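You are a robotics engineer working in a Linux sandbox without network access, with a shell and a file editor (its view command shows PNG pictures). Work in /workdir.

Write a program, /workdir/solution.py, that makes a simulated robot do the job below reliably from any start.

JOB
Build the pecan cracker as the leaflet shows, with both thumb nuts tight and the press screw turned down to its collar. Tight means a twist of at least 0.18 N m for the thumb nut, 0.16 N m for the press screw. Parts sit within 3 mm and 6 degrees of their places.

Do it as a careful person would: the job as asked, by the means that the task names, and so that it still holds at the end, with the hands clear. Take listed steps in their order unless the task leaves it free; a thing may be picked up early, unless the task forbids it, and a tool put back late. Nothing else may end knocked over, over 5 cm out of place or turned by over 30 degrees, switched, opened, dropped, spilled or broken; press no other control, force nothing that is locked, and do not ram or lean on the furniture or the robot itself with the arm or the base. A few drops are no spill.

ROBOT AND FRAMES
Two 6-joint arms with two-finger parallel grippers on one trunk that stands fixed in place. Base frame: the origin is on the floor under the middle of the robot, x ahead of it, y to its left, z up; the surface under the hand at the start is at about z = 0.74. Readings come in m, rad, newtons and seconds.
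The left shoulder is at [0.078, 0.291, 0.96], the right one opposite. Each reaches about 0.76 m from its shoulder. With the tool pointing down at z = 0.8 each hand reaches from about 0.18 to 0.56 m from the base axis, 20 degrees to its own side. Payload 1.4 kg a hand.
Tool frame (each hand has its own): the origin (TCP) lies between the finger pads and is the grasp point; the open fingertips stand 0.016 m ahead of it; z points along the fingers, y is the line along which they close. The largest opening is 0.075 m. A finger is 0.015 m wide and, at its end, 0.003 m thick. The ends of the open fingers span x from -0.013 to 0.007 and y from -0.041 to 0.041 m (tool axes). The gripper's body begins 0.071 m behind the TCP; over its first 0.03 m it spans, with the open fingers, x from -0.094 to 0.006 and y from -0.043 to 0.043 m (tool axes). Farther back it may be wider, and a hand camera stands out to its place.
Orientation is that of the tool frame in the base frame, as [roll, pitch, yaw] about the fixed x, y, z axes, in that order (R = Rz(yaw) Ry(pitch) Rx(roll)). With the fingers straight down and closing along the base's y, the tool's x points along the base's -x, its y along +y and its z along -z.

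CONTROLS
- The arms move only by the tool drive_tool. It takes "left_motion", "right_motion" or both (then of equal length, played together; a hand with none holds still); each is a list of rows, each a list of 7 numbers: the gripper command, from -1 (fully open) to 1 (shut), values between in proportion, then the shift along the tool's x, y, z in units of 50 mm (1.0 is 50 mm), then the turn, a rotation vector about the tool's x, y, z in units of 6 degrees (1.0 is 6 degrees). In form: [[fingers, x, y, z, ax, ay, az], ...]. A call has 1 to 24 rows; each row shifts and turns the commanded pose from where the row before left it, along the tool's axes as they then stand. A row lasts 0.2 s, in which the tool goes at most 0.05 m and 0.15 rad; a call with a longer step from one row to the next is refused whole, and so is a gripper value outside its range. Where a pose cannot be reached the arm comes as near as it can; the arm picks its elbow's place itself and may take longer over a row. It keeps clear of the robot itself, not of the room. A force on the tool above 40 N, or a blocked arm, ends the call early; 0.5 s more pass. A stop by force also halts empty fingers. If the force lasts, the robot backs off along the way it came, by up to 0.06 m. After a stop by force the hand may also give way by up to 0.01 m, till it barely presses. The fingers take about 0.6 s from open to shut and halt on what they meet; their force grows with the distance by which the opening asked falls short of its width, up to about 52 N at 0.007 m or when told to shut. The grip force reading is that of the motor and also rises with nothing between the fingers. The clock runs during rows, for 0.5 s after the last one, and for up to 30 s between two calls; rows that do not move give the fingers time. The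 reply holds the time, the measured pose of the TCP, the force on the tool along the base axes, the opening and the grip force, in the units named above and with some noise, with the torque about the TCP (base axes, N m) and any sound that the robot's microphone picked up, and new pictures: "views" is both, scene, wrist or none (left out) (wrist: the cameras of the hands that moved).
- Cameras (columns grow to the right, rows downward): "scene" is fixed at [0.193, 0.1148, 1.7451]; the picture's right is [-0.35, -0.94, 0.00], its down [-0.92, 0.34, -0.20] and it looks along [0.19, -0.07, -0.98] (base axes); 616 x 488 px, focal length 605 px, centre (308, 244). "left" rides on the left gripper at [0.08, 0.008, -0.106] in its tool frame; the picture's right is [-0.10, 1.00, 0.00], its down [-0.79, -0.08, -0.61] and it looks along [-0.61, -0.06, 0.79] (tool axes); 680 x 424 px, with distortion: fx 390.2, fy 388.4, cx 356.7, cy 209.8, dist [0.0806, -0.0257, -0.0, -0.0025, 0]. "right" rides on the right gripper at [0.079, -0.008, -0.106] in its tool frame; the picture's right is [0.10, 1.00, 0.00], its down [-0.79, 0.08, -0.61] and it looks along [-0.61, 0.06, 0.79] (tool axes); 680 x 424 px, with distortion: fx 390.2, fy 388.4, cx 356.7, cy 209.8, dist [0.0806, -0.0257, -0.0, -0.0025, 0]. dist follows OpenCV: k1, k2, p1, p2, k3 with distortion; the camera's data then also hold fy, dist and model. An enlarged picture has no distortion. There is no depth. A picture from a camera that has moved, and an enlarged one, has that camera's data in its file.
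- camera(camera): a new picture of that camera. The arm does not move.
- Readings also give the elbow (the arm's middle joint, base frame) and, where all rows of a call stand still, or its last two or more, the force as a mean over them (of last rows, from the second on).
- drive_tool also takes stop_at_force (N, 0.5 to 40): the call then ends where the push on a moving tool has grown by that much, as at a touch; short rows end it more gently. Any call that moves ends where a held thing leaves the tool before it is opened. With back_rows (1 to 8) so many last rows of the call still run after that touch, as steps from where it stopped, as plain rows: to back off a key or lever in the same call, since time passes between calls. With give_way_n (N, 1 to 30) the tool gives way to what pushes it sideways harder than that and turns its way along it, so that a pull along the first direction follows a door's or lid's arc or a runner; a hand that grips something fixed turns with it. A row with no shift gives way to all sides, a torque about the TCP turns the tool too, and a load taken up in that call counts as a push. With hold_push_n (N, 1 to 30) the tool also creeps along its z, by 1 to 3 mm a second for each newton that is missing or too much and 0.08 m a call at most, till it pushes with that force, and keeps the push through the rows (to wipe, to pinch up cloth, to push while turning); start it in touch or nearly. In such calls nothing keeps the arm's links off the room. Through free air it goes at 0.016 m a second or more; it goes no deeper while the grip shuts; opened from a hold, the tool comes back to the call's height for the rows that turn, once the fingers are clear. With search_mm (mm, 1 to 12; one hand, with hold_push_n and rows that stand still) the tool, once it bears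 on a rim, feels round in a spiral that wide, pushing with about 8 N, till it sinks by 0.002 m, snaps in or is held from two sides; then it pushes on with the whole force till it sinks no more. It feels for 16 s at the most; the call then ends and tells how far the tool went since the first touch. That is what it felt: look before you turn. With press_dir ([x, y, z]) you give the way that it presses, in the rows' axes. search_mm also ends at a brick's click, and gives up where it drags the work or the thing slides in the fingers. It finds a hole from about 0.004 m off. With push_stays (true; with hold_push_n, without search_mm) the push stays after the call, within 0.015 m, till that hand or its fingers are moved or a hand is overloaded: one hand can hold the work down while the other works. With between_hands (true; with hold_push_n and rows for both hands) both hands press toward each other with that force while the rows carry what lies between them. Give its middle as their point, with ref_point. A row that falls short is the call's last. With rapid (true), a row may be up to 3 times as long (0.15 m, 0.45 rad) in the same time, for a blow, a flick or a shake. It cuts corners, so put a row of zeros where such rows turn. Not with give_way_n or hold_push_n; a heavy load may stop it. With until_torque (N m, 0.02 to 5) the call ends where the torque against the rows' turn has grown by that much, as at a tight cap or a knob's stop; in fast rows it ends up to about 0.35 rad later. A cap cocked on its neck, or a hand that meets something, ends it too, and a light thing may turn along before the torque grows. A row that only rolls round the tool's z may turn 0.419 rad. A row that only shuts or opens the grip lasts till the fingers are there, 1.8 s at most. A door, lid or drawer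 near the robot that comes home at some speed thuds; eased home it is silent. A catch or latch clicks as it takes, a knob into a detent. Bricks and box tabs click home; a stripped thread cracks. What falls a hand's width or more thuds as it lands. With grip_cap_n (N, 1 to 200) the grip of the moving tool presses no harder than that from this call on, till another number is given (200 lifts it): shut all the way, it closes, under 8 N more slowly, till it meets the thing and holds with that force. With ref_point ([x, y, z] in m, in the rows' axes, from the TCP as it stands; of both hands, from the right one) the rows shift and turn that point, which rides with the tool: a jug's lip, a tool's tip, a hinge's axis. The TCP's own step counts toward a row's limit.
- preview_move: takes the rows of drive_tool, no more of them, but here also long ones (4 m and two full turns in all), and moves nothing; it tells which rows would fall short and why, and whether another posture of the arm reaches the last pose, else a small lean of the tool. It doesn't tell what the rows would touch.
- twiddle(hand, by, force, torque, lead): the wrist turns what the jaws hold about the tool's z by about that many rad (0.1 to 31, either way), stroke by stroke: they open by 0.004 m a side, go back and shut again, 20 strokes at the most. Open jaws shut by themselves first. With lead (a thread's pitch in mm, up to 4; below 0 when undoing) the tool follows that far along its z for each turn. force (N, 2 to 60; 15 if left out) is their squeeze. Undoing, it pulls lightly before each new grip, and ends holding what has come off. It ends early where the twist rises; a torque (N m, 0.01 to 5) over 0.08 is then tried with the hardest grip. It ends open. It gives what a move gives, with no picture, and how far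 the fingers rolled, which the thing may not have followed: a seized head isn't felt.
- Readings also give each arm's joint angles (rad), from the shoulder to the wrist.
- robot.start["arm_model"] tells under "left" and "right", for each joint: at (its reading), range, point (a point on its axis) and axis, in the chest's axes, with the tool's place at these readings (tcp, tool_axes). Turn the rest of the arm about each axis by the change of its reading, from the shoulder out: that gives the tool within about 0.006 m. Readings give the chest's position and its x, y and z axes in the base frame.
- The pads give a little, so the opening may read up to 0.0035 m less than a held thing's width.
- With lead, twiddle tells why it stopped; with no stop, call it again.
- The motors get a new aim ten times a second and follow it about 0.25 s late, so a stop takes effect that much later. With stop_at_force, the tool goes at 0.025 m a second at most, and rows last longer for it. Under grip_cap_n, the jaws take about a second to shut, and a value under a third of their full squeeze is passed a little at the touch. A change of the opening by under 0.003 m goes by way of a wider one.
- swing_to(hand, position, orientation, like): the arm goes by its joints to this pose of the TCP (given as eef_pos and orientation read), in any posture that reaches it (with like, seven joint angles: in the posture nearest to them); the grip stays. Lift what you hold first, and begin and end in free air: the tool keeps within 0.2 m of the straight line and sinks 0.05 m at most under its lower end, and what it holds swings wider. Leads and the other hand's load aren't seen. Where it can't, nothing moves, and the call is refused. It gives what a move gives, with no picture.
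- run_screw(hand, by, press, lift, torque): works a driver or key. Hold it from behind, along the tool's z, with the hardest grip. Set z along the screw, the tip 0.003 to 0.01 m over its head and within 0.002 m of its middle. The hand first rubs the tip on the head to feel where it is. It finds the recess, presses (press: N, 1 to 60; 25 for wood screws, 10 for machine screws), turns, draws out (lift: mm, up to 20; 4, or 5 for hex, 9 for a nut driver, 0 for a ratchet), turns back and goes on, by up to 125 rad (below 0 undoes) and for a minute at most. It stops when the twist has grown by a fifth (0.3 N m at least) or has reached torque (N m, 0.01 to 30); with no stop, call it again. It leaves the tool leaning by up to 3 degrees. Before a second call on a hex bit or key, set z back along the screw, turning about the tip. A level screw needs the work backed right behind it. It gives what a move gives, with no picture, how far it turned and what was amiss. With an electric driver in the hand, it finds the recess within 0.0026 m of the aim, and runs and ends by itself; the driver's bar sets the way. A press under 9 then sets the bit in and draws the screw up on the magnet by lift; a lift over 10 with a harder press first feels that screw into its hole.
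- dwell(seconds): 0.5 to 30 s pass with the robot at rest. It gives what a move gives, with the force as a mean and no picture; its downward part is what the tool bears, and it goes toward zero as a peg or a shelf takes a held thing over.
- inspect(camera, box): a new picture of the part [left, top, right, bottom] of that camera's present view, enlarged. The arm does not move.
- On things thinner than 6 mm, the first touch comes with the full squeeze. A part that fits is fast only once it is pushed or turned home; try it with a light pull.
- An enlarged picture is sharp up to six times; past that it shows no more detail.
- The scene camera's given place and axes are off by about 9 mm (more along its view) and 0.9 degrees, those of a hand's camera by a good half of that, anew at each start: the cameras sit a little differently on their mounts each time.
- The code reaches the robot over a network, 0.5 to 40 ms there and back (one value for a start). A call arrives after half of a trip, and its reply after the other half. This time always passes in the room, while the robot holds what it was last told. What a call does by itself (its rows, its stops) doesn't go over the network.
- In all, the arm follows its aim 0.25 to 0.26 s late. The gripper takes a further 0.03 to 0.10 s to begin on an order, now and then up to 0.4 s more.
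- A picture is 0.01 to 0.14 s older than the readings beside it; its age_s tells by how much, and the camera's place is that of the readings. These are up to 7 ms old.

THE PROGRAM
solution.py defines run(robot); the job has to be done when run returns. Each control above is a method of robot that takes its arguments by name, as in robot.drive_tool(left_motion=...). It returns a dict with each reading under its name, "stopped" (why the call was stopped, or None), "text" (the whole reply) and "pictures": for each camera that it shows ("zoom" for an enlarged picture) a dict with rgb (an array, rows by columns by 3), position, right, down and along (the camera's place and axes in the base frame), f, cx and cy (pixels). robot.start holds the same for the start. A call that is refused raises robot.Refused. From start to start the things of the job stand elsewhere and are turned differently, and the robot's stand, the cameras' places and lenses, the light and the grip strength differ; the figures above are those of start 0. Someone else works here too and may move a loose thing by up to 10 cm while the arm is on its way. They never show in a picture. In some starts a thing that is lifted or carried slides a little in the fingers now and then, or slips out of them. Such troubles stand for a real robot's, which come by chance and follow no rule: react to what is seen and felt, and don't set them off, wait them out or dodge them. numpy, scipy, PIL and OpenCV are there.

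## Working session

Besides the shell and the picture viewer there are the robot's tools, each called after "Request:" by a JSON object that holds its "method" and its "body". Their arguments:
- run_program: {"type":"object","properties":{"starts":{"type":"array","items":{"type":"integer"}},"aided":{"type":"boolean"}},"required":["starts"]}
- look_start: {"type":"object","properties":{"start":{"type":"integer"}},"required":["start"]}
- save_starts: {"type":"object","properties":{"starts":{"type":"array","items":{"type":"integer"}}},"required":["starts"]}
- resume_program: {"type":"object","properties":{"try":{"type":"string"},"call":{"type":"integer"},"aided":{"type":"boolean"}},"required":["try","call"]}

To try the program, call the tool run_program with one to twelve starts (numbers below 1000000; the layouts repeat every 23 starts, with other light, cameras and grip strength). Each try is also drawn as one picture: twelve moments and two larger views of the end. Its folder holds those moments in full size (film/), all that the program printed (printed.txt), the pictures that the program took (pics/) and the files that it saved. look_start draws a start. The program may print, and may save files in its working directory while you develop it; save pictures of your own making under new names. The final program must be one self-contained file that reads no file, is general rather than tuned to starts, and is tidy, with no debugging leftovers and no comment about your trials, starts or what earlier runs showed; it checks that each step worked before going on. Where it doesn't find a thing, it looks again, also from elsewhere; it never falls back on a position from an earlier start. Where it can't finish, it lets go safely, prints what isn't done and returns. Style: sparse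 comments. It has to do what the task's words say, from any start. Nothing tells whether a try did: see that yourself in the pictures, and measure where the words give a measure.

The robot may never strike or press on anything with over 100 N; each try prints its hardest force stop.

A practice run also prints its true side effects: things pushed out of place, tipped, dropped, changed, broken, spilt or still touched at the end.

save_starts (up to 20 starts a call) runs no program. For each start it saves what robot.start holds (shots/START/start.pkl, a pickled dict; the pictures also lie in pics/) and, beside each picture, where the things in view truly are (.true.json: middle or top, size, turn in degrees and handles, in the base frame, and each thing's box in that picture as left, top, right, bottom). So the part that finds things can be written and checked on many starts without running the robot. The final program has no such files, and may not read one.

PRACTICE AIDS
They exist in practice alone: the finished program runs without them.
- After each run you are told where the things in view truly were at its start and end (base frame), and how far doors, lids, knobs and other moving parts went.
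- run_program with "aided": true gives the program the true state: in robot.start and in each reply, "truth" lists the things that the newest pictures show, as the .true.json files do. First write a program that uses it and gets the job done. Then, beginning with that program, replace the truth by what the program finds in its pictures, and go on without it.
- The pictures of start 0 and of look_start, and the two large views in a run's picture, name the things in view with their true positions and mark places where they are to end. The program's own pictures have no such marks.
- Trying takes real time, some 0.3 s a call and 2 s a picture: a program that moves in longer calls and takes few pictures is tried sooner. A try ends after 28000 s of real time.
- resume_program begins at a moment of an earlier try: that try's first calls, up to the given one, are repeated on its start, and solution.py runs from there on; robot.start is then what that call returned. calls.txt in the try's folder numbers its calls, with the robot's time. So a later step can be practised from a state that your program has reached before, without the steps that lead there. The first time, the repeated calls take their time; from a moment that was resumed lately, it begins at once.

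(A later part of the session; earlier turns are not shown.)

```bash
cd /workdir/dev; cat a_math.py b_view.py
```

```text
"""Builds the pecan cracker: anvil cup, bridge, two thumb nuts, press screw."""
import itertools
import math
from dataclasses import dataclass

import cv2
import numpy as np
from scipy.spatial.transform import Rotation

rad = np.radians
norm = np.linalg.norm
UP = np.array([0.0, 0.0, 1.0])
DOWN = np.diag([-1.0, 1.0, -1.0])


class Trouble(Exception):
    """A step did not come out as it should."""


# ---------------------------------------------------------------- rigid motions

def rot(v):
    x, y, z = v
    a = math.sqrt(x * x + y * y + z * z)
    K = np.array([[0, -z, y], [z, 0, -x], [-y, x, 0.0]])
    if a < 1e-9:
        return np.eye(3) + K
    return np.eye(3) + math.sin(a) / a * K + (1 - math.cos(a)) / a ** 2 * K @ K


def rotvec(R):
    return Rotation.from_matrix(R).as_rotvec()


def rz(a):
    return rot([0, 0, a])


def rigid(R=np.eye(3), p=(0, 0, 0)):
    T = np.eye(4)
    T[:3, :3], T[:3, 3] = R, p
    return T


def shift(x=0.0, y=0.0, z=0.0):
    return rigid(p=(x, y, z))


def inv(T):
    return rigid(T[:3, :3].T, -T[:3, :3].T @ T[:3, 3])


def apply(T, X):
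    return np.asarray(X, float) @ T[:3, :3].T + T[:3, 3]


def twist(x):
    return rigid(rot(x[3:]), x[:3])


def untwist(T):
    return np.r_[T[:3, 3], rotvec(T[:3, :3])]


def gap(A, B):
    """Shift and turn that lead from pose B to pose A, in the room's axes."""
    return np.r_[A[:3, 3] - B[:3, 3], rotvec(A[:3, :3] @ B[:3, :3].T)]


def wrap(a, period=2 * np.pi):
    return (a + period / 2) % period - period / 2


def yaw_of(T):
    return math.atan2(T[1, 0], T[0, 0])


def tilt_of(T):
    return math.acos(np.clip(T[2, 2], -1, 1))


def heading_of(tool):
    return math.atan2(-tool[1, 0], -tool[0, 0])


def spun(T, pivot, by):
    """T turned about the upright line through a point."""
    return rigid(rz(by), pivot - rz(by) @ pivot) @ T


def hand_axes(heading, pitch=0.0, side=0.0):
    """Fingers down, the camera facing `heading`; pitch swings the fingers that way."""
    return rz(heading) @ rot([0, -pitch, 0]) @ rot([side, 0, 0]) @ DOWN


class Chain:
    """Kinematics of one arm, from the model that the robot gives."""
    JOINTS = [0, 1, 3, 4, 5, 6]
    SQUARE = np.array([0, 0, np.pi / 2, 0, np.pi / 2, 0])

    def __init__(self, model, chest):
        pick = self.JOINTS
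        self.at = np.array(model['at'])[pick]
        self.limits = np.array(model['range'])[pick]
        self.points = apply(chest, np.array(model['point'])[pick])
        axes = np.array(model['axis'])[pick] @ chest[:3, :3].T
        self.axes = axes / norm(axes, axis=1, keepdims=True)
        u, _, v = np.linalg.svd(np.array(model['tool_axes']).T)
        self.tool = chest @ rigid(u @ v, model['tcp'])
        self.square = tool, axes, points = self.frames(self.SQUARE)
        self.wrist = apply(inv(tool), points[5] + axes[5] * (axes[5] @ (points[4] - points[5])))

    def frames(self, q):
        R, t = np.eye(3), np.zeros(3)
        axes, points = np.empty((6, 3)), np.empty((6, 3))
        for i in range(6):
            axes[i], points[i] = R @ self.axes[i], R @ self.points[i] + t
            R = R @ rot(self.axes[i] * (q[i] - self.at[i]))
            t = points[i] - R @ self.points[i]
        return rigid(R, t) @ self.tool, axes, points

    def fk(self, q):
        return self.frames(q)[0]

    def jacobian(self, q, point=None):
        T, axes, points = self.frames(q)
        return np.vstack([np.cross(axes, (T[:3, 3] if point is None else point) - points).T, axes.T])

    def ik(self, T, margin=0.0):
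        """The elbow-up joint angles for a tool pose, or None."""
        tool, axes, points = self.square
        foot = points[0]
        wrist = apply(T, self.wrist) - foot
        bearing = math.atan2(wrist[1], wrist[0])
        R = rz(-bearing) @ T[:3, :3] @ tool[:3, :3].T
        pitch, side, spin = math.atan2(-R[2, 0], R[0, 0]), math.asin(np.clip(R[1, 0], -1, 1)), math.atan2(-R[1, 2], R[1, 1])
        shoulder, elbow, knuckle, middle = (complex(p[0] - foot[0], p[2] - foot[2])
                                            for p in (*points[1:4], apply(tool, self.wrist)))
        upper, fore = elbow - shoulder, knuckle - elbow
        span = complex(norm(wrist[:2]), wrist[2]) - (middle - knuckle) * np.exp(-1j * pitch) - shoulder
        bend = (abs(span) ** 2 + abs(upper) ** 2 - abs(fore) ** 2) / (2 * abs(span) * abs(upper))
        if abs(bend) > 0.998:
            return None
        first = span / abs(span) * abs(upper) * np.exp(1j * math.acos(bend))
        a, b = -np.angle(first / upper), -np.angle((span - first) / fore)
        turns = [bearing * axes[0, 2], a, b - a, wrap(pitch - b), side * axes[4, 2], spin * axes[5, 0]]
        q = self.SQUARE + turns
        inside = (q > self.limits[:, 0] + margin) & (q < self.limits[:, 1] - margin)
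        return q if inside.all() else None


# ---------------------------------------------------------------- pictures

RED, WARM, YELLOW, LIGHT, ANY = range(5)


def tints(rgb):
    """Three hues that do not change in shadow, and the brightness."""
    r, g, b = rgb[..., 0], rgb[..., 1], rgb[..., 2]
    total = r + g + b + 15
    return np.stack([(r - g) / total, (r - b) / total, (g - b) / total, 0.25 * np.log(total)], -1)


def disc(n):
    return cv2.getStructuringElement(cv2.MORPH_ELLIPSE, (n, n))


def grow(mask, n):
    return cv2.dilate(mask.astype(np.uint8), disc(n)) > 0


def closed(mask, n):
    return ~grow(~grow(mask, n), n)


def opened(mask, n):
    return grow(~grow(~mask, n), n)


class View:
    """One picture with its lens; `stated` is the camera's pose as the robot reads it."""

    def __init__(self, picture):
        self.img = picture['rgb'].astype(np.float32)
        self.h, self.w = self.img.shape[:2]
        self.f = np.array([picture['f'], picture.get('fy', picture['f'])])
        self.c = np.array([picture['cx'], picture['cy']]) - 0.5
        self.dist = np.array(picture.get('dist', np.zeros(5)), float)
        u, _, v = np.linalg.svd(np.array([picture['right'], picture['down'], picture['along']]).T)
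        self.stated = rigid(u @ v, picture['position'])
        self.blockers = []

    def project(self, X):
        X = np.asarray(X, float)
        z = np.maximum(X[..., 2], 1e-3)
        x, y = X[..., 0] / z, X[..., 1] / z
        k1, k2, p1, p2, _ = self.dist
        r = np.minimum(x * x + y * y, 1.8)
        k = 1 + k1 * r + k2 * r * r
        return np.stack([x * k + 2 * p1 * x * y + p2 * (r + 2 * x * x),
                         y * k + p1 * (r + 2 * y * y) + 2 * p2 * x * y], -1) * self.f + self.c

    def rays(self, uv):
        uv = np.asarray(uv, float)
        X = np.concatenate([(uv - self.c) / self.f, np.ones(uv.shape[:-1] + (1,))], -1)
        for _ in range(6):
            X[..., :2] += (uv - self.project(X)) / self.f
        return X

    def inside(self, uv, border=3):
        return np.all((uv >= border) & (uv <= np.array([self.w, self.h]) - 1 - border), -1)

    def hidden(self, pad):
        """The pixels that the blockers cover."""
        grid = np.stack(np.meshgrid(np.arange(1.5, self.w, 4), np.arange(1.5, self.h, 4)), -1)
        X, mask = self.rays(grid).reshape(-1, 3), np.zeros(grid.shape[:2], np.uint8)
        for shape, pose in self.blockers:
            for solid in shape.solids:
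                mask |= crosses(apply(inv(pose), X), inv(pose)[:3, 3], solid, pad).reshape(mask.shape)
        return cv2.resize(mask, (self.w, self.h), interpolation=cv2.INTER_NEAREST) > 0

    def sample(self, uv, img=None):
        uv = uv.astype(np.float32)
        return cv2.remap(self.img if img is None else img, uv[..., 0], uv[..., 1],
                         cv2.INTER_LINEAR, borderMode=cv2.BORDER_REPLICATE)


# ---------------------------------------------------------------- shapes of the parts

def arc(centre, r, n, start=0.0, end=2 * np.pi):
    a = start + (end - start) * (np.arange(n) + 0.5) / n
    out = np.c_[np.cos(a), np.sin(a), np.zeros(n)]
    return np.asarray(centre) + np.reshape(r, (-1, 1)) * out, out


def segment(a, b, n):
    return np.asarray(a) + np.outer((np.arange(n) + 0.5) / n, np.subtract(b, a))


class Outline:
    """Points on the edges that a shape shows to an eye, with the colour step to expect outward."""

    def __init__(self, eye, fine):
        self.eye, self.fine, self.rows = eye, fine, []

    def add(self, X, out, along, kind, sign, weight=1.0, side=0):
        X = np.asarray(X, float)
        out = np.broadcast_to(out, X.shape)
        facing = np.sum((self.eye - X) * out, 1) - 0.005
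        rows = np.c_[X, out, np.broadcast_to(along, X.shape), np.tile([kind, sign, weight], (len(X), 1))]
        self.rows.append(rows[side * facing >= 0])

    def level(self, X, out, *how, **more):
        self.add(X, out, np.cross(UP, out), *how, **more)

    def ring(self, centre, r, n, *how, **more):
        self.level(*arc(centre, r, n), *how, **more)

    def lobed(self, r, swell, lobes, low, high, n, *how):
        """The silhouette of an upright prism with a wavy rim."""
        a = 2 * np.pi * (np.arange(n) + 0.5) / n
        r, slope = r + swell * np.cos(lobes * a), -lobes * swell * np.sin(lobes * a)
        X, radial = arc(np.zeros(3), r, n)
        out = radial * r[:, None] - np.cross(UP, radial) * slope[:, None]
        out /= norm(out, axis=1, keepdims=True)
        sight = (self.eye - X) / norm(self.eye - X, axis=1, keepdims=True)
        for z, side in ((low, 1), (high, -1)):
            clear = (side * np.sum(sight * out, 1) > -0.03) & (side * np.sum(sight * radial, 1) > -0.03)
            self.level(X[clear] + z * UP, out[clear], *how)

    def flanks(self, centre, r, z0, z1, n, *how):
        d = self.eye[:2] - centre[:2]
        if norm(d) > 2 * r:
            for s in (-1, 1):
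                out = rz(math.atan2(d[1], d[0]) + s * math.acos(r / norm(d)))[:, 0]
                foot = np.r_[centre[:2], 0] + r * out
                self.add(segment(foot + z0 * UP, foot + z1 * UP, n), out, UP, *how)

    def rectangle(self, a, b, corner, z, n, *how, **more):
        for s in (-1, 1):
            self.level(segment([corner - a, s * b, z], [a - corner, s * b, z], n), [0, s, 0], *how, **more)
            self.level(segment([s * a, corner - b, z], [s * a, b - corner, z], max(6, int(n * b / a))),
                       [s, 0, 0], *how, **more)
        for k, (sx, sy) in enumerate([(1, 1), (-1, 1), (-1, -1), (1, -1)] if corner else []):
            self.level(*arc([sx * (a - corner), sy * (b - corner), z], corner, 6, k * np.pi / 2, (k + 1) * np.pi / 2),
                       *how, **more)


def box(a, b, z0, z1, x=0.0):
    return np.array([[1, 0, 0, x + a], [-1, 0, 0, a - x], [0, 1, 0, b], [0, -1, 0, b], [0, 0, 1, z1], [0, 0, -1, -z0]]), None


def can(r, z0, z1, x=0.0):
    return np.array([[0, 0, 1, z1], [0, 0, -1, -z0]]), (x, r)


def crosses(X, eye, solid, pad):
    """Which lines from X to the eye pass through a solid: half spaces, and for a can an upright tube."""
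    planes, tube = solid
    d = eye - X
    rate = d @ planes[:, :3].T
    t = (planes[:, 3] + pad - X @ planes[:, :3].T) / np.where(np.abs(rate) < 1e-9, 1e-9, rate)
    t0, t1 = np.where(rate <= -1e-9, t, 0).max(1).clip(0), np.where(rate > -1e-9, t, 1).min(1).clip(None, 1)
    if tube is None:
        return t1 > t0
    o = X[:, :2] - [tube[0], 0]
    t = np.clip(-np.sum(o * d[:, :2], 1) / (np.sum(d[:, :2] ** 2, 1) + 1e-12), t0, t1)
    return (t1 > t0) & (norm(o + t[:, None] * d[:, :2], axis=1) < tube[1] + pad)


def distance(X, solid):
    """About how far points lie outside a solid."""
    planes, tube = solid
    out = X @ planes[:, :3].T - planes[:, 3]
    if tube is not None:
        out = np.c_[out, np.hypot(X[:, 0] - tube[0], X[:, 1]) - tube[1]]
    return norm(out.clip(0), axis=1) + out.max(1).clip(None, 0)


class Fingers:
    """The gripper as its own camera sees it, in the tool's frame."""
    END = 0.016

    def __init__(self, width):
        self.solids = [box(0.05, 0.046, -0.1, -0.059, -0.043)]
        for s in (-1, 1):
            plate = [[1, 0, 0, 0.0065], [0, -s, 0, -width / 2], [0, 0.95 * s, 0.3, 0.95 * width / 2 + 0.0085], [0, 0, -1, 0.06]]
            self.solids += [(np.array(plate + [[0, 0, 1, self.END], [-0.69, 0, 0.72, 0.0165]]), None),
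                            (np.array(plate + [[0, 0, 1, -0.005], [-0.47, 0, 0.88, 0.007]]), None)]

    @staticmethod
    def tips(width):
        return np.array([[0.006, s * (width / 2 + 0.0017), 0.0155] for s in (-1, 1)])


class Base:
    name, radius, height, period, TURNS = 'base', 0.1, 0.117, np.pi, 1
    PLATE, POST, SHOULDER = 0.018, 0.06, 0.0905
    solids = [box(0.09, 0.04, 0, 0.016)] + [
        solid for x in (-POST, POST) for solid in (can(0.0075, 0.018, 0.0905, x), can(0.004, 0.09, 0.1165, x))]

    @staticmethod
    def outline(o):
        o.rectangle(0.0945, 0.0435, 0.016, 0.0161, 36, RED, -1, side=-1)
        for x in (-Base.POST, Base.POST):
            c = np.array([x, 0, 0])
            o.ring(c + Base.SHOULDER * UP, 0.0074, 24, WARM, 1)
            o.flanks(c, 0.0038, 0.107, 0.115, 6, WARM, 1)
            o.ring(c + Base.height * UP, 0.003, 14, WARM, 1, side=-1)
            if o.fine:
                o.flanks(c, 0.0074, 0.025, 0.087, 12, ANY, 0, 0.5)
                o.ring(c + 0.0182 * UP, 0.0074, 14, ANY, 0, 0.5, side=1)
        if o.fine:
            o.ring(0.025 * UP, 0.021, 48, LIGHT, -1, 0.7)
            o.ring(0.025 * UP, 0.0159, 40, LIGHT, 1, 0.7)


# For each loose part: HOLD is the fingertips' height on it, WIDTH and OPEN are gripper openings; TOUCH, REST and
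# HOME are its heights over the table when it first meets the cracker, when it has slid on and when it is home.

class Cup:
    name, radius, height, period, TURNS = 'anvil cup', 0.014, 0.026, 0, 1
    HOLD, WIDTH, OPEN = 0.014, 0.027, 0.046
    TOUCH, REST, HOME, LEAD = 0.025, 0.018, 0.018, 0
    solids = [can(0.014, 0, 0.0255)]

    @staticmethod
    def outline(o):
        o.ring(0.02545 * UP, 0.014, 48, YELLOW, -1, side=-1)
        o.ring(0.00055 * UP, 0.014, 48, YELLOW, -1, side=1)
        o.flanks(np.zeros(3), 0.014, 0.002, 0.024, 12, YELLOW, -1)
        if o.fine:
            o.ring(0.026 * UP, 0.0111, 48, ANY, 0)


class Bridge:
    name, radius, height, period, TURNS = 'bridge', 0.078, 0.024, np.pi, 1
    HOLD, WIDTH, OPEN = 0.0175, 0.0283, 0.046
    TOUCH, REST, HOME, LEAD = 0.1165, 0.0905, 0.0905, 0
    BAR = 0.016
    solids = [box(0.077, 0.015, 0, BAR), can(0.014, BAR, 0.024)]

    @staticmethod
    def outline(o):
        o.rectangle(0.077, 0.01485, 0, Bridge.BAR, 36, RED, -1, side=-1)
        o.rectangle(0.077, 0.01485, 0, 0.0003, 36, RED, -1, 0.5, side=1)
        o.ring(0.0241 * UP, 0.0146, 36, YELLOW, -1, side=-1)
        for x in (-Base.POST, Base.POST):
            o.ring([x, 0, Bridge.BAR], 0.0047, 20, LIGHT, 1)
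        if o.fine:
            o.rectangle(0.077, 0.01485, 0, Bridge.BAR, 36, ANY, 0, 0.7, side=1)
            o.ring(0.0241 * UP, 0.0146, 36, ANY, 0, side=1)
            o.ring(0.0241 * UP, 0.008, 28, ANY, 0, 0.7)


class Nut:
    name, radius, height, period, TURNS = 'thumb nut', 0.014, 0.017, np.pi / 12, 5
    HOLD, WIDTH, OPEN = 0.004, 0.0265, 0.046
    TOUCH, REST, HOME, LEAD = 0.117, 0.1135, 0.1065, 0.00125
    solids = [can(0.0132, 0.003, 0.016)]

    @staticmethod
    def outline(o):
        o.lobed(0.01365, 0.00035, 24, 0.0038, 0.0161, 144, YELLOW, -1)
        o.ring(0.017 * UP, 0.00435, 28, ANY, 0, 0.5)
        if o.fine:
            o.ring(0.017 * UP, 0.0124, 48, ANY, 0, 0.5)


class Screw:
    name, radius, height, period, TURNS = 'press screw', 0.0235, 0.075, np.pi / 3, 4
    HOLD, WIDTH, OPEN = 0.058, 0.042, 0.066
    TOUCH, REST, HOME, LEAD = 0.1145, 0.0875, 0.0765, 0.0015
    COLLAR = 0.038
    solids = [can(0.0205, 0.058, 0.072), can(0.011, COLLAR, 0.058), can(0.005, 0, COLLAR)]

    @staticmethod
    def outline(o):
        o.lobed(0.022, 0.00148, 6, 0.059, 0.072, 96, LIGHT, 1)
        if o.fine:
            o.flanks(np.zeros(3), 0.0049, 0.002, 0.026, 12, ANY, 0, 0.7)
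            o.ring(0.0017 * UP, 0.0049, 16, ANY, 0, 0.5, side=1)
            o.ring(0.0409 * UP, 0.0109, 32, ANY, 0, 0.5, side=1)


class Block:
    """A wooden block that is only in the way; it is known by the hole in its top."""
    name, radius, height = 'block', 0.05, 0.04
    solids = [can(0.048, 0, 0.04)]


class Edges:
    """The visible edge points of some placed shapes, as seen from `eye`, in their common frame."""

    def __init__(self, shapes, eye, fine, blockers=()):
        rows = []
        for i, (shape, pose) in enumerate(shapes):
            o = Outline(apply(inv(pose), eye), fine)
            shape.outline(o)
            r = np.vstack(o.rows)
            r[:, :3], r[:, 3:6], r[:, 6:9] = apply(pose, r[:, :3]), r[:, 3:6] @ pose[:3, :3].T, r[:, 6:9] @ pose[:3, :3].T
            for k, (other, where) in enumerate([*shapes, *blockers]):
                back = inv(where)
                for solid in other.solids:
                    r = r[~crosses(apply(back, r[:, :3]), apply(back, eye), solid, 0.001 if k >= len(shapes) else -0.0005)]
            rows.append(np.c_[r, np.full(len(r), i)])
        r = np.vstack(rows)
        self.X, self.out, self.along = r[:, :3], r[:, 3:6], r[:, 6:9]
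        self.kind, self.sign, self.weight, self.owner = r[:, 9].astype(int), r[:, 10], r[:, 11], r[:, 12].astype(int)

    def in_picture(self, view, M):
        P, R = apply(M, self.X), M[:3, :3]
        uv = view.project(P)
        t = view.project(P + 1e-4 * self.along @ R.T) - uv
        t /= norm(t, axis=1, keepdims=True) + 1e-12
        n = np.c_[t[:, 1], -t[:, 0]]
        n *= np.sign(np.sum(n * (view.project(P + 1e-4 * self.out @ R.T) - uv), 1))[:, None]
        return uv, n, t, view.inside(uv) & (P[:, 2] > 0.02)

    def seek(self, view, uv, n, t, reach):
        """How far along each normal the picture's edge lies, and how strong it is."""
        step = max(0.5, reach / 14)
        k, g = int(np.ceil(reach / step)), max(1, round(1 / step))
        s = np.arange(-k - g, k + g + 1) * step
        line = uv[:, None] + s[None, :, None] * n[:, None]
        c = sum(view.sample(line + a * t[:, None]) for a in (-1.5, 0, 1.5)) / 3
        F, s, i = tints(c), s[g:-g], np.arange(len(uv))
        sharp = norm(c[:, 2 * g:] - c[:, :-2 * g], axis=2) / (c.sum(2).mean(1, keepdims=True) + 15)
        signed = (F[:, 2 * g:] - F[:, :-2 * g])[i, :, np.minimum(self.kind, LIGHT)] * self.sign[:, None]
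        v = np.where((self.kind == ANY)[:, None], sharp, signed)
        peak = np.zeros(v.shape, bool)
        peak[:, 1:-1] = (v[:, 1:-1] >= v[:, :-2]) & (v[:, 1:-1] > v[:, 2:])
        j = np.clip(np.argmax(np.where(peak, v * np.exp(-(s / reach) ** 2), 0), 1), 1, len(s) - 2)
        a, b, c = v[i, j - 1], v[i, j], v[i, j + 1]
        off = s[j] + step * np.clip(0.5 * (a - c) / np.minimum(a - 2 * b + c, -1e-9), -0.5, 0.5)
        return off, np.where(peak[i, j], b, 0)


class Fit:
    """Lays the shapes' edges on a picture. M is their pose in the camera's frame."""

    def __init__(self, view, M, shapes, spread, reaches, prior=None):
        self.prior = prior = M if prior is None else prior
        stiff = np.diag(1 / np.square(spread))
        for reach in reaches:
            near = [(shape, inv(M) @ pose) for shape, pose in view.blockers]
            edges = Edges(shapes, inv(M)[:3, 3], reach <= 3, near)
            if len(edges.X) < 6:
                self.M, self.score, self.seen, self.info = M, 0.0, 0, np.zeros((6, 6))
                return
            uv, n, t, ok = edges.in_picture(view, M)
            off, strength = edges.seek(view, uv, n, t, reach)
            found, target = ok & (strength > 0.012), uv + off[:, None] * n
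            trust, c = found * edges.weight * np.clip(strength / 0.04, 0, 1), max(0.5, reach / 4)
            for power in (1, 1, 2, 2):
                P = apply(M, edges.X)
                uv = view.project(P)
                miss = np.sum((target - uv) * n, 1)
                pull = np.stack([np.sum((view.project(P + 1e-5 * a) - uv) * n, 1) / 1e-5 for a in M[:3, :3].T], 1)
                J = np.c_[pull, np.cross(edges.X, pull)]
                w = trust / (1 + (miss / c) ** 2) ** power / (2 * c) ** 2
                self.info = J.T @ (J * w[:, None])
                M = M @ twist(np.linalg.solve(self.info + stiff, J.T @ (w * miss) - stiff @ untwist(inv(prior) @ M)))
        self.M, self.uv, self.ok, self.seen = M, uv, ok, int(ok.sum())
        self.hit = found & (np.abs(miss) < max(1, 0.00025 * view.f[0] / norm(M[:3, 3])))
        self.score = self.hit.sum() / max(self.seen, 1)


def slide(view, M, shapes, span, blur):
    """Slides the shapes over the picture to where their edges fit best."""
    F, clear = cv2.GaussianBlur(tints(view.img), (0, 0), blur), ~view.hidden(0)[..., None]
    slopes = [np.pad(cv2.Sobel(F, -1, *d, scale=blur / 8) * clear, ((1, 1), (1, 1), (0, 0))) for d in ((1, 0), (0, 1))]
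    edges = Edges(shapes, inv(M)[:3, 3], False)
    uv, n, _, _ = edges.in_picture(view, M)
    steps = np.arange(-span, span + 1, blur)
    moves = np.stack(np.meshgrid(steps, steps), -1).reshape(-1, 1, 2)
    at = np.clip(np.round(uv).astype(int) + moves + 1, 0, [view.w + 1, view.h + 1])
    gx, gy = (g[at[..., 1], at[..., 0], np.minimum(edges.kind, LIGHT)] for g in slopes)
    score = np.clip((gx * n[:, 0] + gy * n[:, 1]) * edges.sign, 0, 0.04) @ edges.weight
    a, b = view.rays(uv.mean(0) + [(0, 0), moves[np.argmax(score), 0]])
    return rigid(rot(np.cross(a, b) / norm(a) / norm(b))) @ M


def match(view, shape, M, spread, reaches, span=0.0, prior=None, turns=1):
    """The best fit of one shape; with a span (in m) it is first slid over the level on which it stands."""
    spread, shapes, fits = np.r_[spread[:5], spread[5] if shape.period else 0.001], [(shape, np.eye(4))], []
    for k in range(turns):
        turn = rigid(rz(shape.period * k / turns))
        start = M @ turn
        if span:
            centre = apply(start, shape.height / 2 * UP)
            pixels = int(np.clip(span * view.f[0] / centre[2], 8, 90))
            slid = apply(slide(view, start, shapes, pixels, 2 + pixels // 50), shape.height / 2 * UP)
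            start = shift(*slid * (centre @ M[:3, 2]) / (slid @ M[:3, 2]) - centre) @ start
        fits.append(Fit(view, start, shapes, spread, reaches, None if prior is None else prior @ turn))
    return max(fits, key=lambda fit: fit.score)


def blobs(mask, wood, seen, share=0.55):
    """The pixels of each patch of a mask that has wood for most of its surroundings."""
    count, labels, stats, _ = cv2.connectedComponentsWithStats(mask.astype(np.uint8))
    for k in range(1, count):
        x, y, w, h, area = stats[k]
        if area >= 10:
            n = 2 * int(np.clip(0.15 * math.sqrt(area), 2, 10)) + 1
            left, top = max(x - 2 * n, 0), max(y - 2 * n, 0)
            at = slice(top, y + h + 2 * n), slice(left, x + w + 2 * n)
            patch = labels[at] == k
            around = grow(patch, 2 * n + 1) & ~grow(patch, n) & seen[at]
            if np.sum(around & wood[at]) > share * around.sum():
                yield np.argwhere(patch)[:, ::-1] + [left, top]


class Colours:
    """Sorts a picture's pixels by how they differ from the table's wood."""

    def __init__(self, view, camera, table):
        self.view, self.camera, self.table = view, camera, table
        F, self.seen = tints(cv2.GaussianBlur(view.img, (0, 0), 0.7)), ~view.hidden(0.003)
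        X = self.ground(np.stack(np.meshgrid(np.arange(0, view.w, 4), np.arange(0, view.h, 4)), -1), 0)
        near = (np.abs(X[..., 0] - 0.42) < 0.22) & (np.abs(X[..., 1] - 0.1) < 0.4)
        sample = F[::4, ::4][near & self.seen[::4, ::4] & (F[::4, ::4, YELLOW] > 0.05) & (F[::4, ::4, LIGHT] > 1.35)]
        if len(sample) < 100:
            sample, self.seen = F[0], np.zeros_like(self.seen)
        usual = np.median(sample, 0)
        red, _, yellow, light = np.moveaxis(F - usual, -1, 0)
        grey = F[..., WARM] < 0.6 * usual[WARM]
        self.paint = (red > 0.11) & (yellow < 0.01) & self.seen
        self.brass = ((yellow > 0.075) & (light > -0.3) | (red < -0.035) & (light > 0.03) & (F[..., YELLOW] > 0.05)) & self.seen
        self.dark = (light < -0.08) & grey & self.seen
        self.pit = (light < cv2.medianBlur((100 + 100 * light).astype(np.uint8), 41) / 100 - 1.14) & self.seen
        self.pale = (light > -0.08) & (F[..., WARM] < 0.4 * usual[WARM]) & self.seen
        self.wood = ~grey & (light > -0.25) & ~self.paint & self.seen

    def ground(self, uv, z):
        rays, eye = self.view.rays(uv) @ self.camera[:3, :3].T, self.camera[:3, 3]
        return eye + rays * ((self.table + z - eye[2]) / np.minimum(rays[..., 2:], -0.05))

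    def at(self, mask, X):
        """The mask's values at points of the room."""
        P = apply(inv(self.camera), X)
        uv = self.view.project(P)
        u, v = np.moveaxis(np.clip(uv, 0, [self.view.w - 1, self.view.h - 1]).astype(int), -1, 0)
        return mask[v, u] & self.view.inside(uv) & (P[..., 2] > 0.05)

    def sized(self, uv, z):
        """The foot and the radius of a round thing that shows these pixels at a height."""
        place = self.ground(uv.mean(0), z)
        P = apply(inv(self.camera), place)
        return place - z * UP, math.sqrt(len(uv) / np.pi * P[2] / norm(P)) * P[2] / self.view.f[0]

    def suspects(self):
        """Where the picture has the colours of a part: the shapes that it may be, and a first guess of the pose."""
        found = []
        for uv in blobs(closed(self.paint | self.brass, 9), self.wood, self.seen):
            if self.sized(uv, 0.016)[1] > 0.022 and self.paint[uv[:, 1], uv[:, 0]].mean() > 0.4:
                middle, sides, angle = cv2.minAreaRect(self.ground(uv[::3], 0.016)[:, :2].astype(np.float32))
                yaw = rad(angle) + np.pi / 2 * (sides[1] > sides[0])
                found.append(([Base] if min(sides) > 0.065 else [Bridge], rigid(rz(yaw), (*middle, self.table))))
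        plain = self.wood & ~grow(self.paint | self.brass | self.dark & ~self.pit, 5)
        for mask, shapes, z, least, most in ((closed(self.brass, 5), [Cup, Nut], 0.011, 0.0095, 0.022),
                                             (opened(closed(self.dark, 5), 7), [Screw], 0.066, 0.012, 0.03),
                                             (self.pit, [Block], 0.04, 0.0038, 0.0068)):
            around, share, length = (plain, 0.95, 0.85) if Block in shapes else (self.wood, 0.55, 1.25)
            for uv in blobs(mask, around, self.seen, share):
                place, radius = self.sized(uv, z)
                if least < radius < most and norm(uv - uv.mean(0), axis=1).max() < length * math.sqrt(len(uv)):
                    found.append((shapes, shift(*place)))
        return [(shapes, T) for shapes, T in found if 0.16 < T[0, 3] < 0.78 and abs(T[1, 3]) < 0.58]


def fingertips(views, expected):
    """The pixels of the fingertips, from pictures with different backgrounds."""
    img, tips = np.percentile([v.img[..., 0] for v in views], 75, axis=0).astype(np.float32), []
    for u, v in expected.astype(int):
        window = img[v - 50:v + 70, u - 60:u + 60]
        dark = cv2.morphologyEx((window < 0.55 * np.percentile(window, 80)).astype(np.uint8), cv2.MORPH_OPEN, disc(3))
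        labels = cv2.connectedComponents(dark)[1]
        ys, xs = np.nonzero(labels == 1 + np.argmax(np.bincount(labels[-10:].ravel(), minlength=2)[1:]))
        if not len(ys):
            return None
        x, y = int(xs[ys < ys.min() + 3].mean() + u - 60), int(ys.min() + v - 50)
        patch = cv2.resize(cv2.getRectSubPix(img, (25, 21), (x, y + 2)), None, fx=8, fy=8, interpolation=cv2.INTER_CUBIC)
        ys, xs = np.nonzero(patch <= (np.median(patch[:40]) + np.percentile(patch, 3)) / 2)
        tips.append([(xs[ys < ys.min() + 24].mean() + 0.5) / 8 - 12.5 + x, ys.min() / 8 - 8.5 + y])
    return np.array(tips)
```

```bash
cd /workdir/dev; cat c_arm.py
```

```text
# ---------------------------------------------------------------- what the pictures have told

class Belief:
    """A Kalman filter for the errors of joints and camera mounts, and for the base's place."""
    FIRST = {'left': 0, 'right': 33, 'scene': 66}
    BASE, TABLE = slice(72, 75), 75
    FLEX = rad([0, 3, 1, 7, 7, 0])
    PLAY = rad([0.14, 0.04, 0.0, 0.0, 0.08, 0.06])
    SLACK = rad([0.07, 0.05, 0.05, 0.06, 0.06, 0.05])

    def __init__(self):
        arm = np.r_[[0.006] * 3, rad([0.7] * 3), rad([0.8, 1, 1, 2, 2, 3]), self.SLACK, self.SLACK, self.FLEX / 2,
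                    0.002, 0.002, 0.003]
        self.P = np.diag(np.r_[arm, arm, 0.009, 0.009, 0.015, rad([0.9] * 3), 1, 1, 1, 0.002] ** 2)
        self.x = np.zeros(len(self.P))
        self.x[self.TABLE] = 0.74

    def part(self, camera, k, x=None):
        """Block k of a camera's errors: mount, joint offsets, gear play, passing slack, flex, root."""
        first = self.FIRST[camera] + 6 * k
        return (self.x if x is None else x)[first:first + 6]

    @property
    def table(self):
        return self.x[self.TABLE]

    def base(self, x=None):
        x = self.x if x is None else x
        bx, by, yaw = x[self.BASE]
        return rigid(rz(yaw), (bx, by, x[self.TABLE]))

    def place_base(self, pose):
        """Forgets where the base was, and takes a rough new place that is turned the same way round."""
        self.x[self.BASE] = *pose[:2, 3], self.x[self.BASE][2] + wrap(yaw_of(pose) - self.x[self.BASE][2], np.pi)
        self.P[self.BASE], self.P[:, self.BASE] = 0, 0
        self.P[self.BASE, self.BASE] = np.diag([0.02, 0.02, 0.15]) ** 2

    def fade_slack(self, side, moved):
        first = self.FIRST[side] + 18
        at, keep = slice(first, first + 6), np.exp(-np.abs(moved) / rad(1.0))
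        self.x[at] *= keep
        self.P[at] *= keep[:, None]
        self.P[:, at] *= keep
        self.P[at, at] += np.diag((1 - keep ** 2) * self.SLACK ** 2)

    def slopes(self, f, x):
        y = f(x)
        return y, np.stack([(f(x + 1e-6 * e) - y) / 1e-6 for e in np.eye(len(x))], 1)

    def spread(self, f):
        H = self.slopes(f, self.x)[1]
        return H @ self.P @ H.T

    def learn(self, residual, noise, gate=np.inf):
        """Takes in one observation, unless it is too surprising."""
        x = self.x
        for _ in range(3):
            r, H = self.slopes(residual, x)
            r += H @ (self.x - x)
            S = H @ self.P @ H.T + noise
            K = np.linalg.solve(S, H @ self.P).T
            x, before = self.x - K @ r, x
            if np.abs(x - before).max() < 0.003:
                break
        self.surprise = r @ np.linalg.solve(S, r)
        if self.surprise > gate:
            return False
        A = np.eye(len(x)) - K @ H
        self.x, self.P = x, A @ self.P @ A.T + K @ noise @ K.T
        return True


# ---------------------------------------------------------------- cameras and arms

class Eye:
    """The fixed camera over the table."""
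    ERROR = 0.025

    def __init__(self, rig, side):
        self.rig, self.side, self.belief = rig, side, rig.belief
        self.mount = View(rig.first_picture(side)).stated

    def lens(self, x=None):
        return self.mount @ twist(self.belief.part(self.side, 0, x))

    def camera(self, x=None):
        return self.lens(x)

    def blockers(self):
        return []

    def view(self, known=()):
        """A new picture; `known` are placed shapes that may hide what is looked for."""
        view = View(self.rig.call('camera', camera=self.side)['pictures'][self.side])
        view.blockers = self.blockers() + [(shape, inv(self.camera()) @ pose) for shape, pose in known]
        return view

    def zoom(self, view, shape, M):
        """An enlarged picture of a shape whose pose is given in the camera's frame."""
        point, radius = apply(M, shape.height / 2 * UP), max(1.3 * shape.radius + 0.006, 0.65 * shape.height)
        half = np.array([view.w / view.h, 1]) * np.clip(view.f[0] * radius / point[2], view.h / 11, view.h / 2.4)
        middle = np.clip(view.project(point), half, [view.w, view.h] - half)
        corners = [int(v) for v in np.r_[middle - half, middle + half]]
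        zoom = View(self.rig.call('inspect', camera=self.side, box=corners)['pictures']['zoom'])
        zoom.blockers = view.blockers
        return zoom


class Arm(Eye):
    """One arm, steered by its true poses. It keeps track of the pose that the robot was told."""
    ERROR = 0.008
    OPENING = 0.075
    FRICTION = rad([0.42, 1.5, 0.8, 0.65, 0.68, 0.62])
    LEAD = np.array([-FRICTION, FRICTION]) - rad([0, 0.35, 0.1, 0, 0, 0])
    SCATTER = rad([0.12, 0.2, 0.3, 0.23, 0.12, 0.14])
    STIFFNESS = np.array([80, 80, 80, 10, 10, 10])
    SUBSETS = [np.flatnonzero([k >> j & 1 for j in range(6)]) for k in range(1, 64)]

    def __init__(self, rig, side):
        super().__init__(rig, side)
        start = rig.reading
        self.chain = Chain(start['arm_model'][side], rigid(np.array(start['chest axes']).T, start['chest position']))
        self.shoulder = self.chain.points[0, :2]
        self.q, self.flank, self.grip = self.joints(), np.zeros(6), -1.0
        self.aim, self.load = self.chain.fk(self.q), self.levers(self.q)
        self.mount, self.lead = inv(self.aim) @ self.mount, self.LEAD.copy()
        self.holds, self.hold, self.parked = None, np.eye(4), False

    def read(self, name):
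        return self.rig.reading[f'{self.side}_{name}']

    @property
    def width(self):
        return self.read('gripper_width')

    def joints(self):
        """The joint readings, refined by the finer reading of the tool's place."""
        q = np.array(self.read('joint angles'))[Chain.JOINTS]
        T = rigid(Rotation.from_euler('xyz', self.read('orientation')).as_matrix(), self.read('eef_pos'))
        w = 1 / np.array([5e-5] * 3 + [4e-4] * 3)
        A = np.vstack([self.chain.jacobian(q) * w[:, None], np.eye(6) / 6e-4])
        return q + np.linalg.lstsq(A, np.r_[gap(T, self.chain.fk(q)) * w, np.zeros(6)], rcond=None)[0]

    def update(self):
        q = self.joints()
        moved = np.where(np.abs(q - self.q) > rad(0.04), q - self.q, 0)
        self.q, self.flank = q, np.clip(self.flank + moved / rad(0.12), -1, 1)
        self.load = self.levers(q)
        self.belief.fade_slack(self.side, moved)

    def levers(self, q):
        """By how much the hand's weight has a longer lever on each joint than usual."""
        T, axes, points = self.chain.frames(q)
        d = apply(T, [-0.044, 0, -0.12]) - points
        return axes[:, 1] * d[:, 0] - axes[:, 0] * d[:, 1] - [0, 0.4, 0.3, 0.04, 0, 0]

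    def offsets(self, levers, x=None):
        return self.belief.part(self.side, 1, x) + (Belief.FLEX + self.belief.part(self.side, 4, x)) * levers

    def true_joints(self, x=None):
        play, slack = (self.belief.part(self.side, k, x) for k in (2, 3))
        return self.q + self.offsets(self.load, x) - (Belief.PLAY + play) * self.flank + slack

    def pose(self, x=None):
        return shift(*self.belief.part(self.side, 5, x)[:3]) @ self.chain.fk(self.true_joints(x))

    def camera(self, x=None):
        return self.pose(x) @ self.lens(x)

    def blockers(self):
        back = inv(self.lens())
        return [(Fingers(self.width), back)] + ([(self.holds, back @ self.hold)] if self.holds else [])

    def solve(self, T, margin=0.05):
        """The joint readings at which the tool is truly at T, or None."""
        q = self.chain.ik(shift(*-self.belief.part(self.side, 5)[:3]) @ T)
        if q is None:
            return None
        q = q - self.offsets(self.levers(q))
        low, high = self.chain.limits.T
        return q if np.all((q > low + margin) & (q < high - margin)) and q[2] > 0.4 + margin else None

    def row(self, step):
        return [float(v) for v in (self.grip, *step[:3] / 0.05, *step[3:] / rad(6))]

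    def drive(self, rows, **options):
        return self.rig.call('drive_tool', **{f'{self.side}_motion': rows}, **options)

    def send(self, aims, **stops):
        """Plays joint aims, one row each where the step allows it. Tells whether none of `stops` ended it."""
        rows, poses, T, self.parked = [], [], self.aim, False
        for q in aims:
            whole = untwist(inv(T) @ self.chain.fk(q))
            n = math.ceil(max(norm(whole[:3]) / 0.049, norm(whole[3:]) / 0.149, 1e-6))
            for k in range(n):
                step = np.r_[rot(-whole[3:] * k / n) @ whole[:3], whole[3:]] / n
                T = T @ twist(step)
                rows.append(self.row(step))
                poses.append(T)
        for i in range(0, len(rows), 24):
            reply = self.drive(rows[i:i + 24], **stops)
            self.aim = poses[i:i + 24][-1]
            if reply['stopped'] or 'out of reach' in reply['text']:
                self.anchor()
                if stops and reply['stopped']:
                    return False
                raise Trouble(f"the {self.side} arm did not get there: {reply['stopped'] or 'out of reach'}")
        return True

    def passes(self, stations):
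        """Whether the robot would let the arm go by these joint positions, once the other arm is away."""
        rows, T, q = [], self.aim, self.q
        for goal in stations:
            for s in np.arange(1, 9) / 8:
                U = self.chain.fk(q + (goal - q) * s + self.ahead(np.sign(goal - q)))
                rows.append(self.row(untwist(inv(T) @ U)))
                T = U
            q = goal
        verdict = self.rig.call('preview_move', **{f'{self.side}_motion': rows})['text']
        return 'every row is in reach' in verdict or 'meet the other arm' in verdict

    def anchor(self):
        """Tells the robot a known pose: the one at which the arm stands."""
        self.aim = self.chain.fk(self.q + self.lead.mean(0))
        self.rig.call('swing_to', hand=self.side, position=self.aim[:3, 3].tolist(),
                      orientation=Rotation.from_matrix(self.aim[:3, :3]).as_euler('xyz').tolist())

    def ahead(self, way):
        """What to add to the joints' aims so that they move in the given ways against friction."""
        return self.lead.mean(0) + way * (self.lead[1] - self.lead[0]) / 2

    def follow(self, path, press=0.0, **stops):
        """Runs along joint positions, leading each joint by its friction and by the press that is wanted."""
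        aims, behind, band = [], self.q, rad(0.15)
        for q in path:
            behind = np.clip(behind, q - band, q + band)
            way, bend = (q - behind) / band, -press * self.chain.jacobian(q)[2] / self.STIFFNESS
            if not aims:
                aims.append(self.q + self.ahead(0.7 * way) + bend)
            aims.append(q + self.ahead(way) + bend)
        return self.send(aims + aims[-1:], **stops)

    def trace(self, poses, press=0.0, **stops):
        path = [self.solve(T, 0.01) for T in poses]
        if any(q is None for q in path):
            raise Trouble(f'the way is out of reach of the {self.side} arm')
        return self.follow(path, press, **stops)

    def glide(self, goal, step=0.02, start=None, press=0.0):
        """Moves the tool in a straight line."""
        start = self.pose() if start is None else start
        way = gap(goal, start)
        n = math.ceil(max(norm(way[:3]) / step, norm(way[3:]) / min(0.12, 8 * step), 1))
        self.trace([rigid(rot(way[3:] * s) @ start[:3, :3], start[:3, 3] + way[:3] * s)
                    for s in np.arange(1, n + 1) / n], press)

    def swing(self, *stations):
        """Moves by the joints from station to station, without sagging between them."""
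        path, start = [], self.q
        for goal in stations:
            n = math.ceil(np.abs((goal - start) / [0.08, 0.08, 0.1, 0.1, 0.1, 0.1]).max()) + 3
            low, high = (self.chain.fk(q)[2, 3] for q in (start, goal))
            for s in (1 - np.cos(np.pi * np.arange(1, n + 1) / n)) / 2:
                q = start + (goal - start) * s
                q[1] += max(low + (high - low) * s - self.chain.fk(q)[2, 3], 0) / self.chain.jacobian(q)[2, 1]
                path.append(q)
            start = goal
        self.follow(path)

    def nudge(self, change):
        """A small step of some joints; the aim shakes so that they do not stick."""
        way, q = np.sign(change), self.q
        self.send([q + self.ahead(0.7 * way)] + [q + change + self.ahead(k * way) for k in (1.3, 0.7, 1.3, 0.7, 0.7)])
        moved = (self.q - q) * way
        more = 0.6 * (np.abs(change) - moved) + 0.12 * self.FRICTION * (moved < rad(0.1)) * (moved < np.abs(change) / 2)
        for j in np.flatnonzero(way):
            self.lead[int(way[j] > 0), j] += way[j] * np.clip(more[j], -rad(0.4), rad(0.5))
        self.lead = np.clip(self.lead, self.LEAD - self.FRICTION, self.LEAD + self.FRICTION)

    def settle(self, goal, point=(0, 0, 0), slack=(0.0005, 0.001, 0.012, 0.012), tries=8):
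        """Brings a point of the tool to its place, within a slack across, in height, in tilt and in turn."""
        across, height, tilt, turn = slack
        for left in range(tries, -1, -1):
            here = self.pose() @ shift(*point)
            J = self.chain.jacobian(self.true_joints(), here[:3, 3])
            W = np.eye(6)
            W[:2, 2] = -J[:2, 1] / J[2, 1]
            W /= np.array([across, across, height, tilt, tilt, turn])[:, None]
            miss, J = W @ gap(goal @ shift(*point), here), W @ J
            if norm(miss) < 1.2 or not left:
                return norm(miss)
            options = []
            for joints in self.SUBSETS:
                change = np.zeros(6)
                change[joints] = np.linalg.lstsq(J[:, joints], miss, rcond=None)[0]
                scatter = np.sum((J * self.SCATTER)[:, joints] ** 2)
                options.append((np.sum((miss - J @ change) ** 2) + 0.35 * scatter, change))
            cost, change = min(options, key=lambda o: o[0])
            if cost > 0.7 * miss @ miss:
                return norm(miss)
            taken_up = (Belief.PLAY + self.belief.part(self.side, 2)) * (np.sign(change) - self.flank)
            self.nudge(np.where(change != 0, change + taken_up, 0))

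    def hover(self, goal, height):
        """The pose from which the shoulder alone lowers the tool to `goal`."""
        way = self.chain.jacobian(self.true_joints(), goal[:3, 3])[:, 1]
        way *= height / way[2]
        return rigid(rot(way[3:]) @ goal[:3, :3], goal[:3, 3] + way[:3])

    def sink(self, by):
        change = np.eye(6)[1] * -by / self.chain.jacobian(self.q)[2, 1]
        self.follow([self.q + change * s for s in np.arange(1, 6) / 5])

    def feel_way_in(self):
        """Lets the robot press down and feel round, for a part that has caught on an edge."""
        self.anchor()
        self.drive([self.row(np.zeros(6))] * 4, hold_push_n=10, search_mm=3, press_dir=(-self.pose()[2, :3]).tolist())
        self.anchor()

    def fingers(self, width, force=200):
        self.grip = float(np.clip(1 - 2 * width / self.OPENING, -1, 1))
        reply = self.drive([self.row(np.zeros(6))] * (2 if width else 4), grip_cap_n=force)
        if reply['stopped'] or 'out of reach' in reply['text']:
            self.anchor()

    def learn_fingers(self, views):
        def expected(x=None):
            return views[0].project(apply(inv(self.lens(x)), Fingers.tips(self.width)))
        tips = fingertips(views, expected())
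        return tips is not None and self.belief.learn(lambda x: (expected(x) - tips).ravel(), 0.4 * np.eye(4), 25)


class Rig:
    def __init__(self, robot):
        self.robot, self.reading, self.belief = robot, dict(robot.start), Belief()
        self.arms = {}
        self.scene = Eye(self, 'scene')
        self.arms = {side: Arm(self, side) for side in ('left', 'right')}

    def call(self, name, **arguments):
        reply = getattr(self.robot, name)(**arguments)
        self.reading.update(reply)
        for arm in self.arms.values():
            arm.update()
        return reply

    def first_picture(self, camera):
        return self.robot.start['pictures'].get(camera) or self.call('camera', camera=camera)['pictures'][camera]
```

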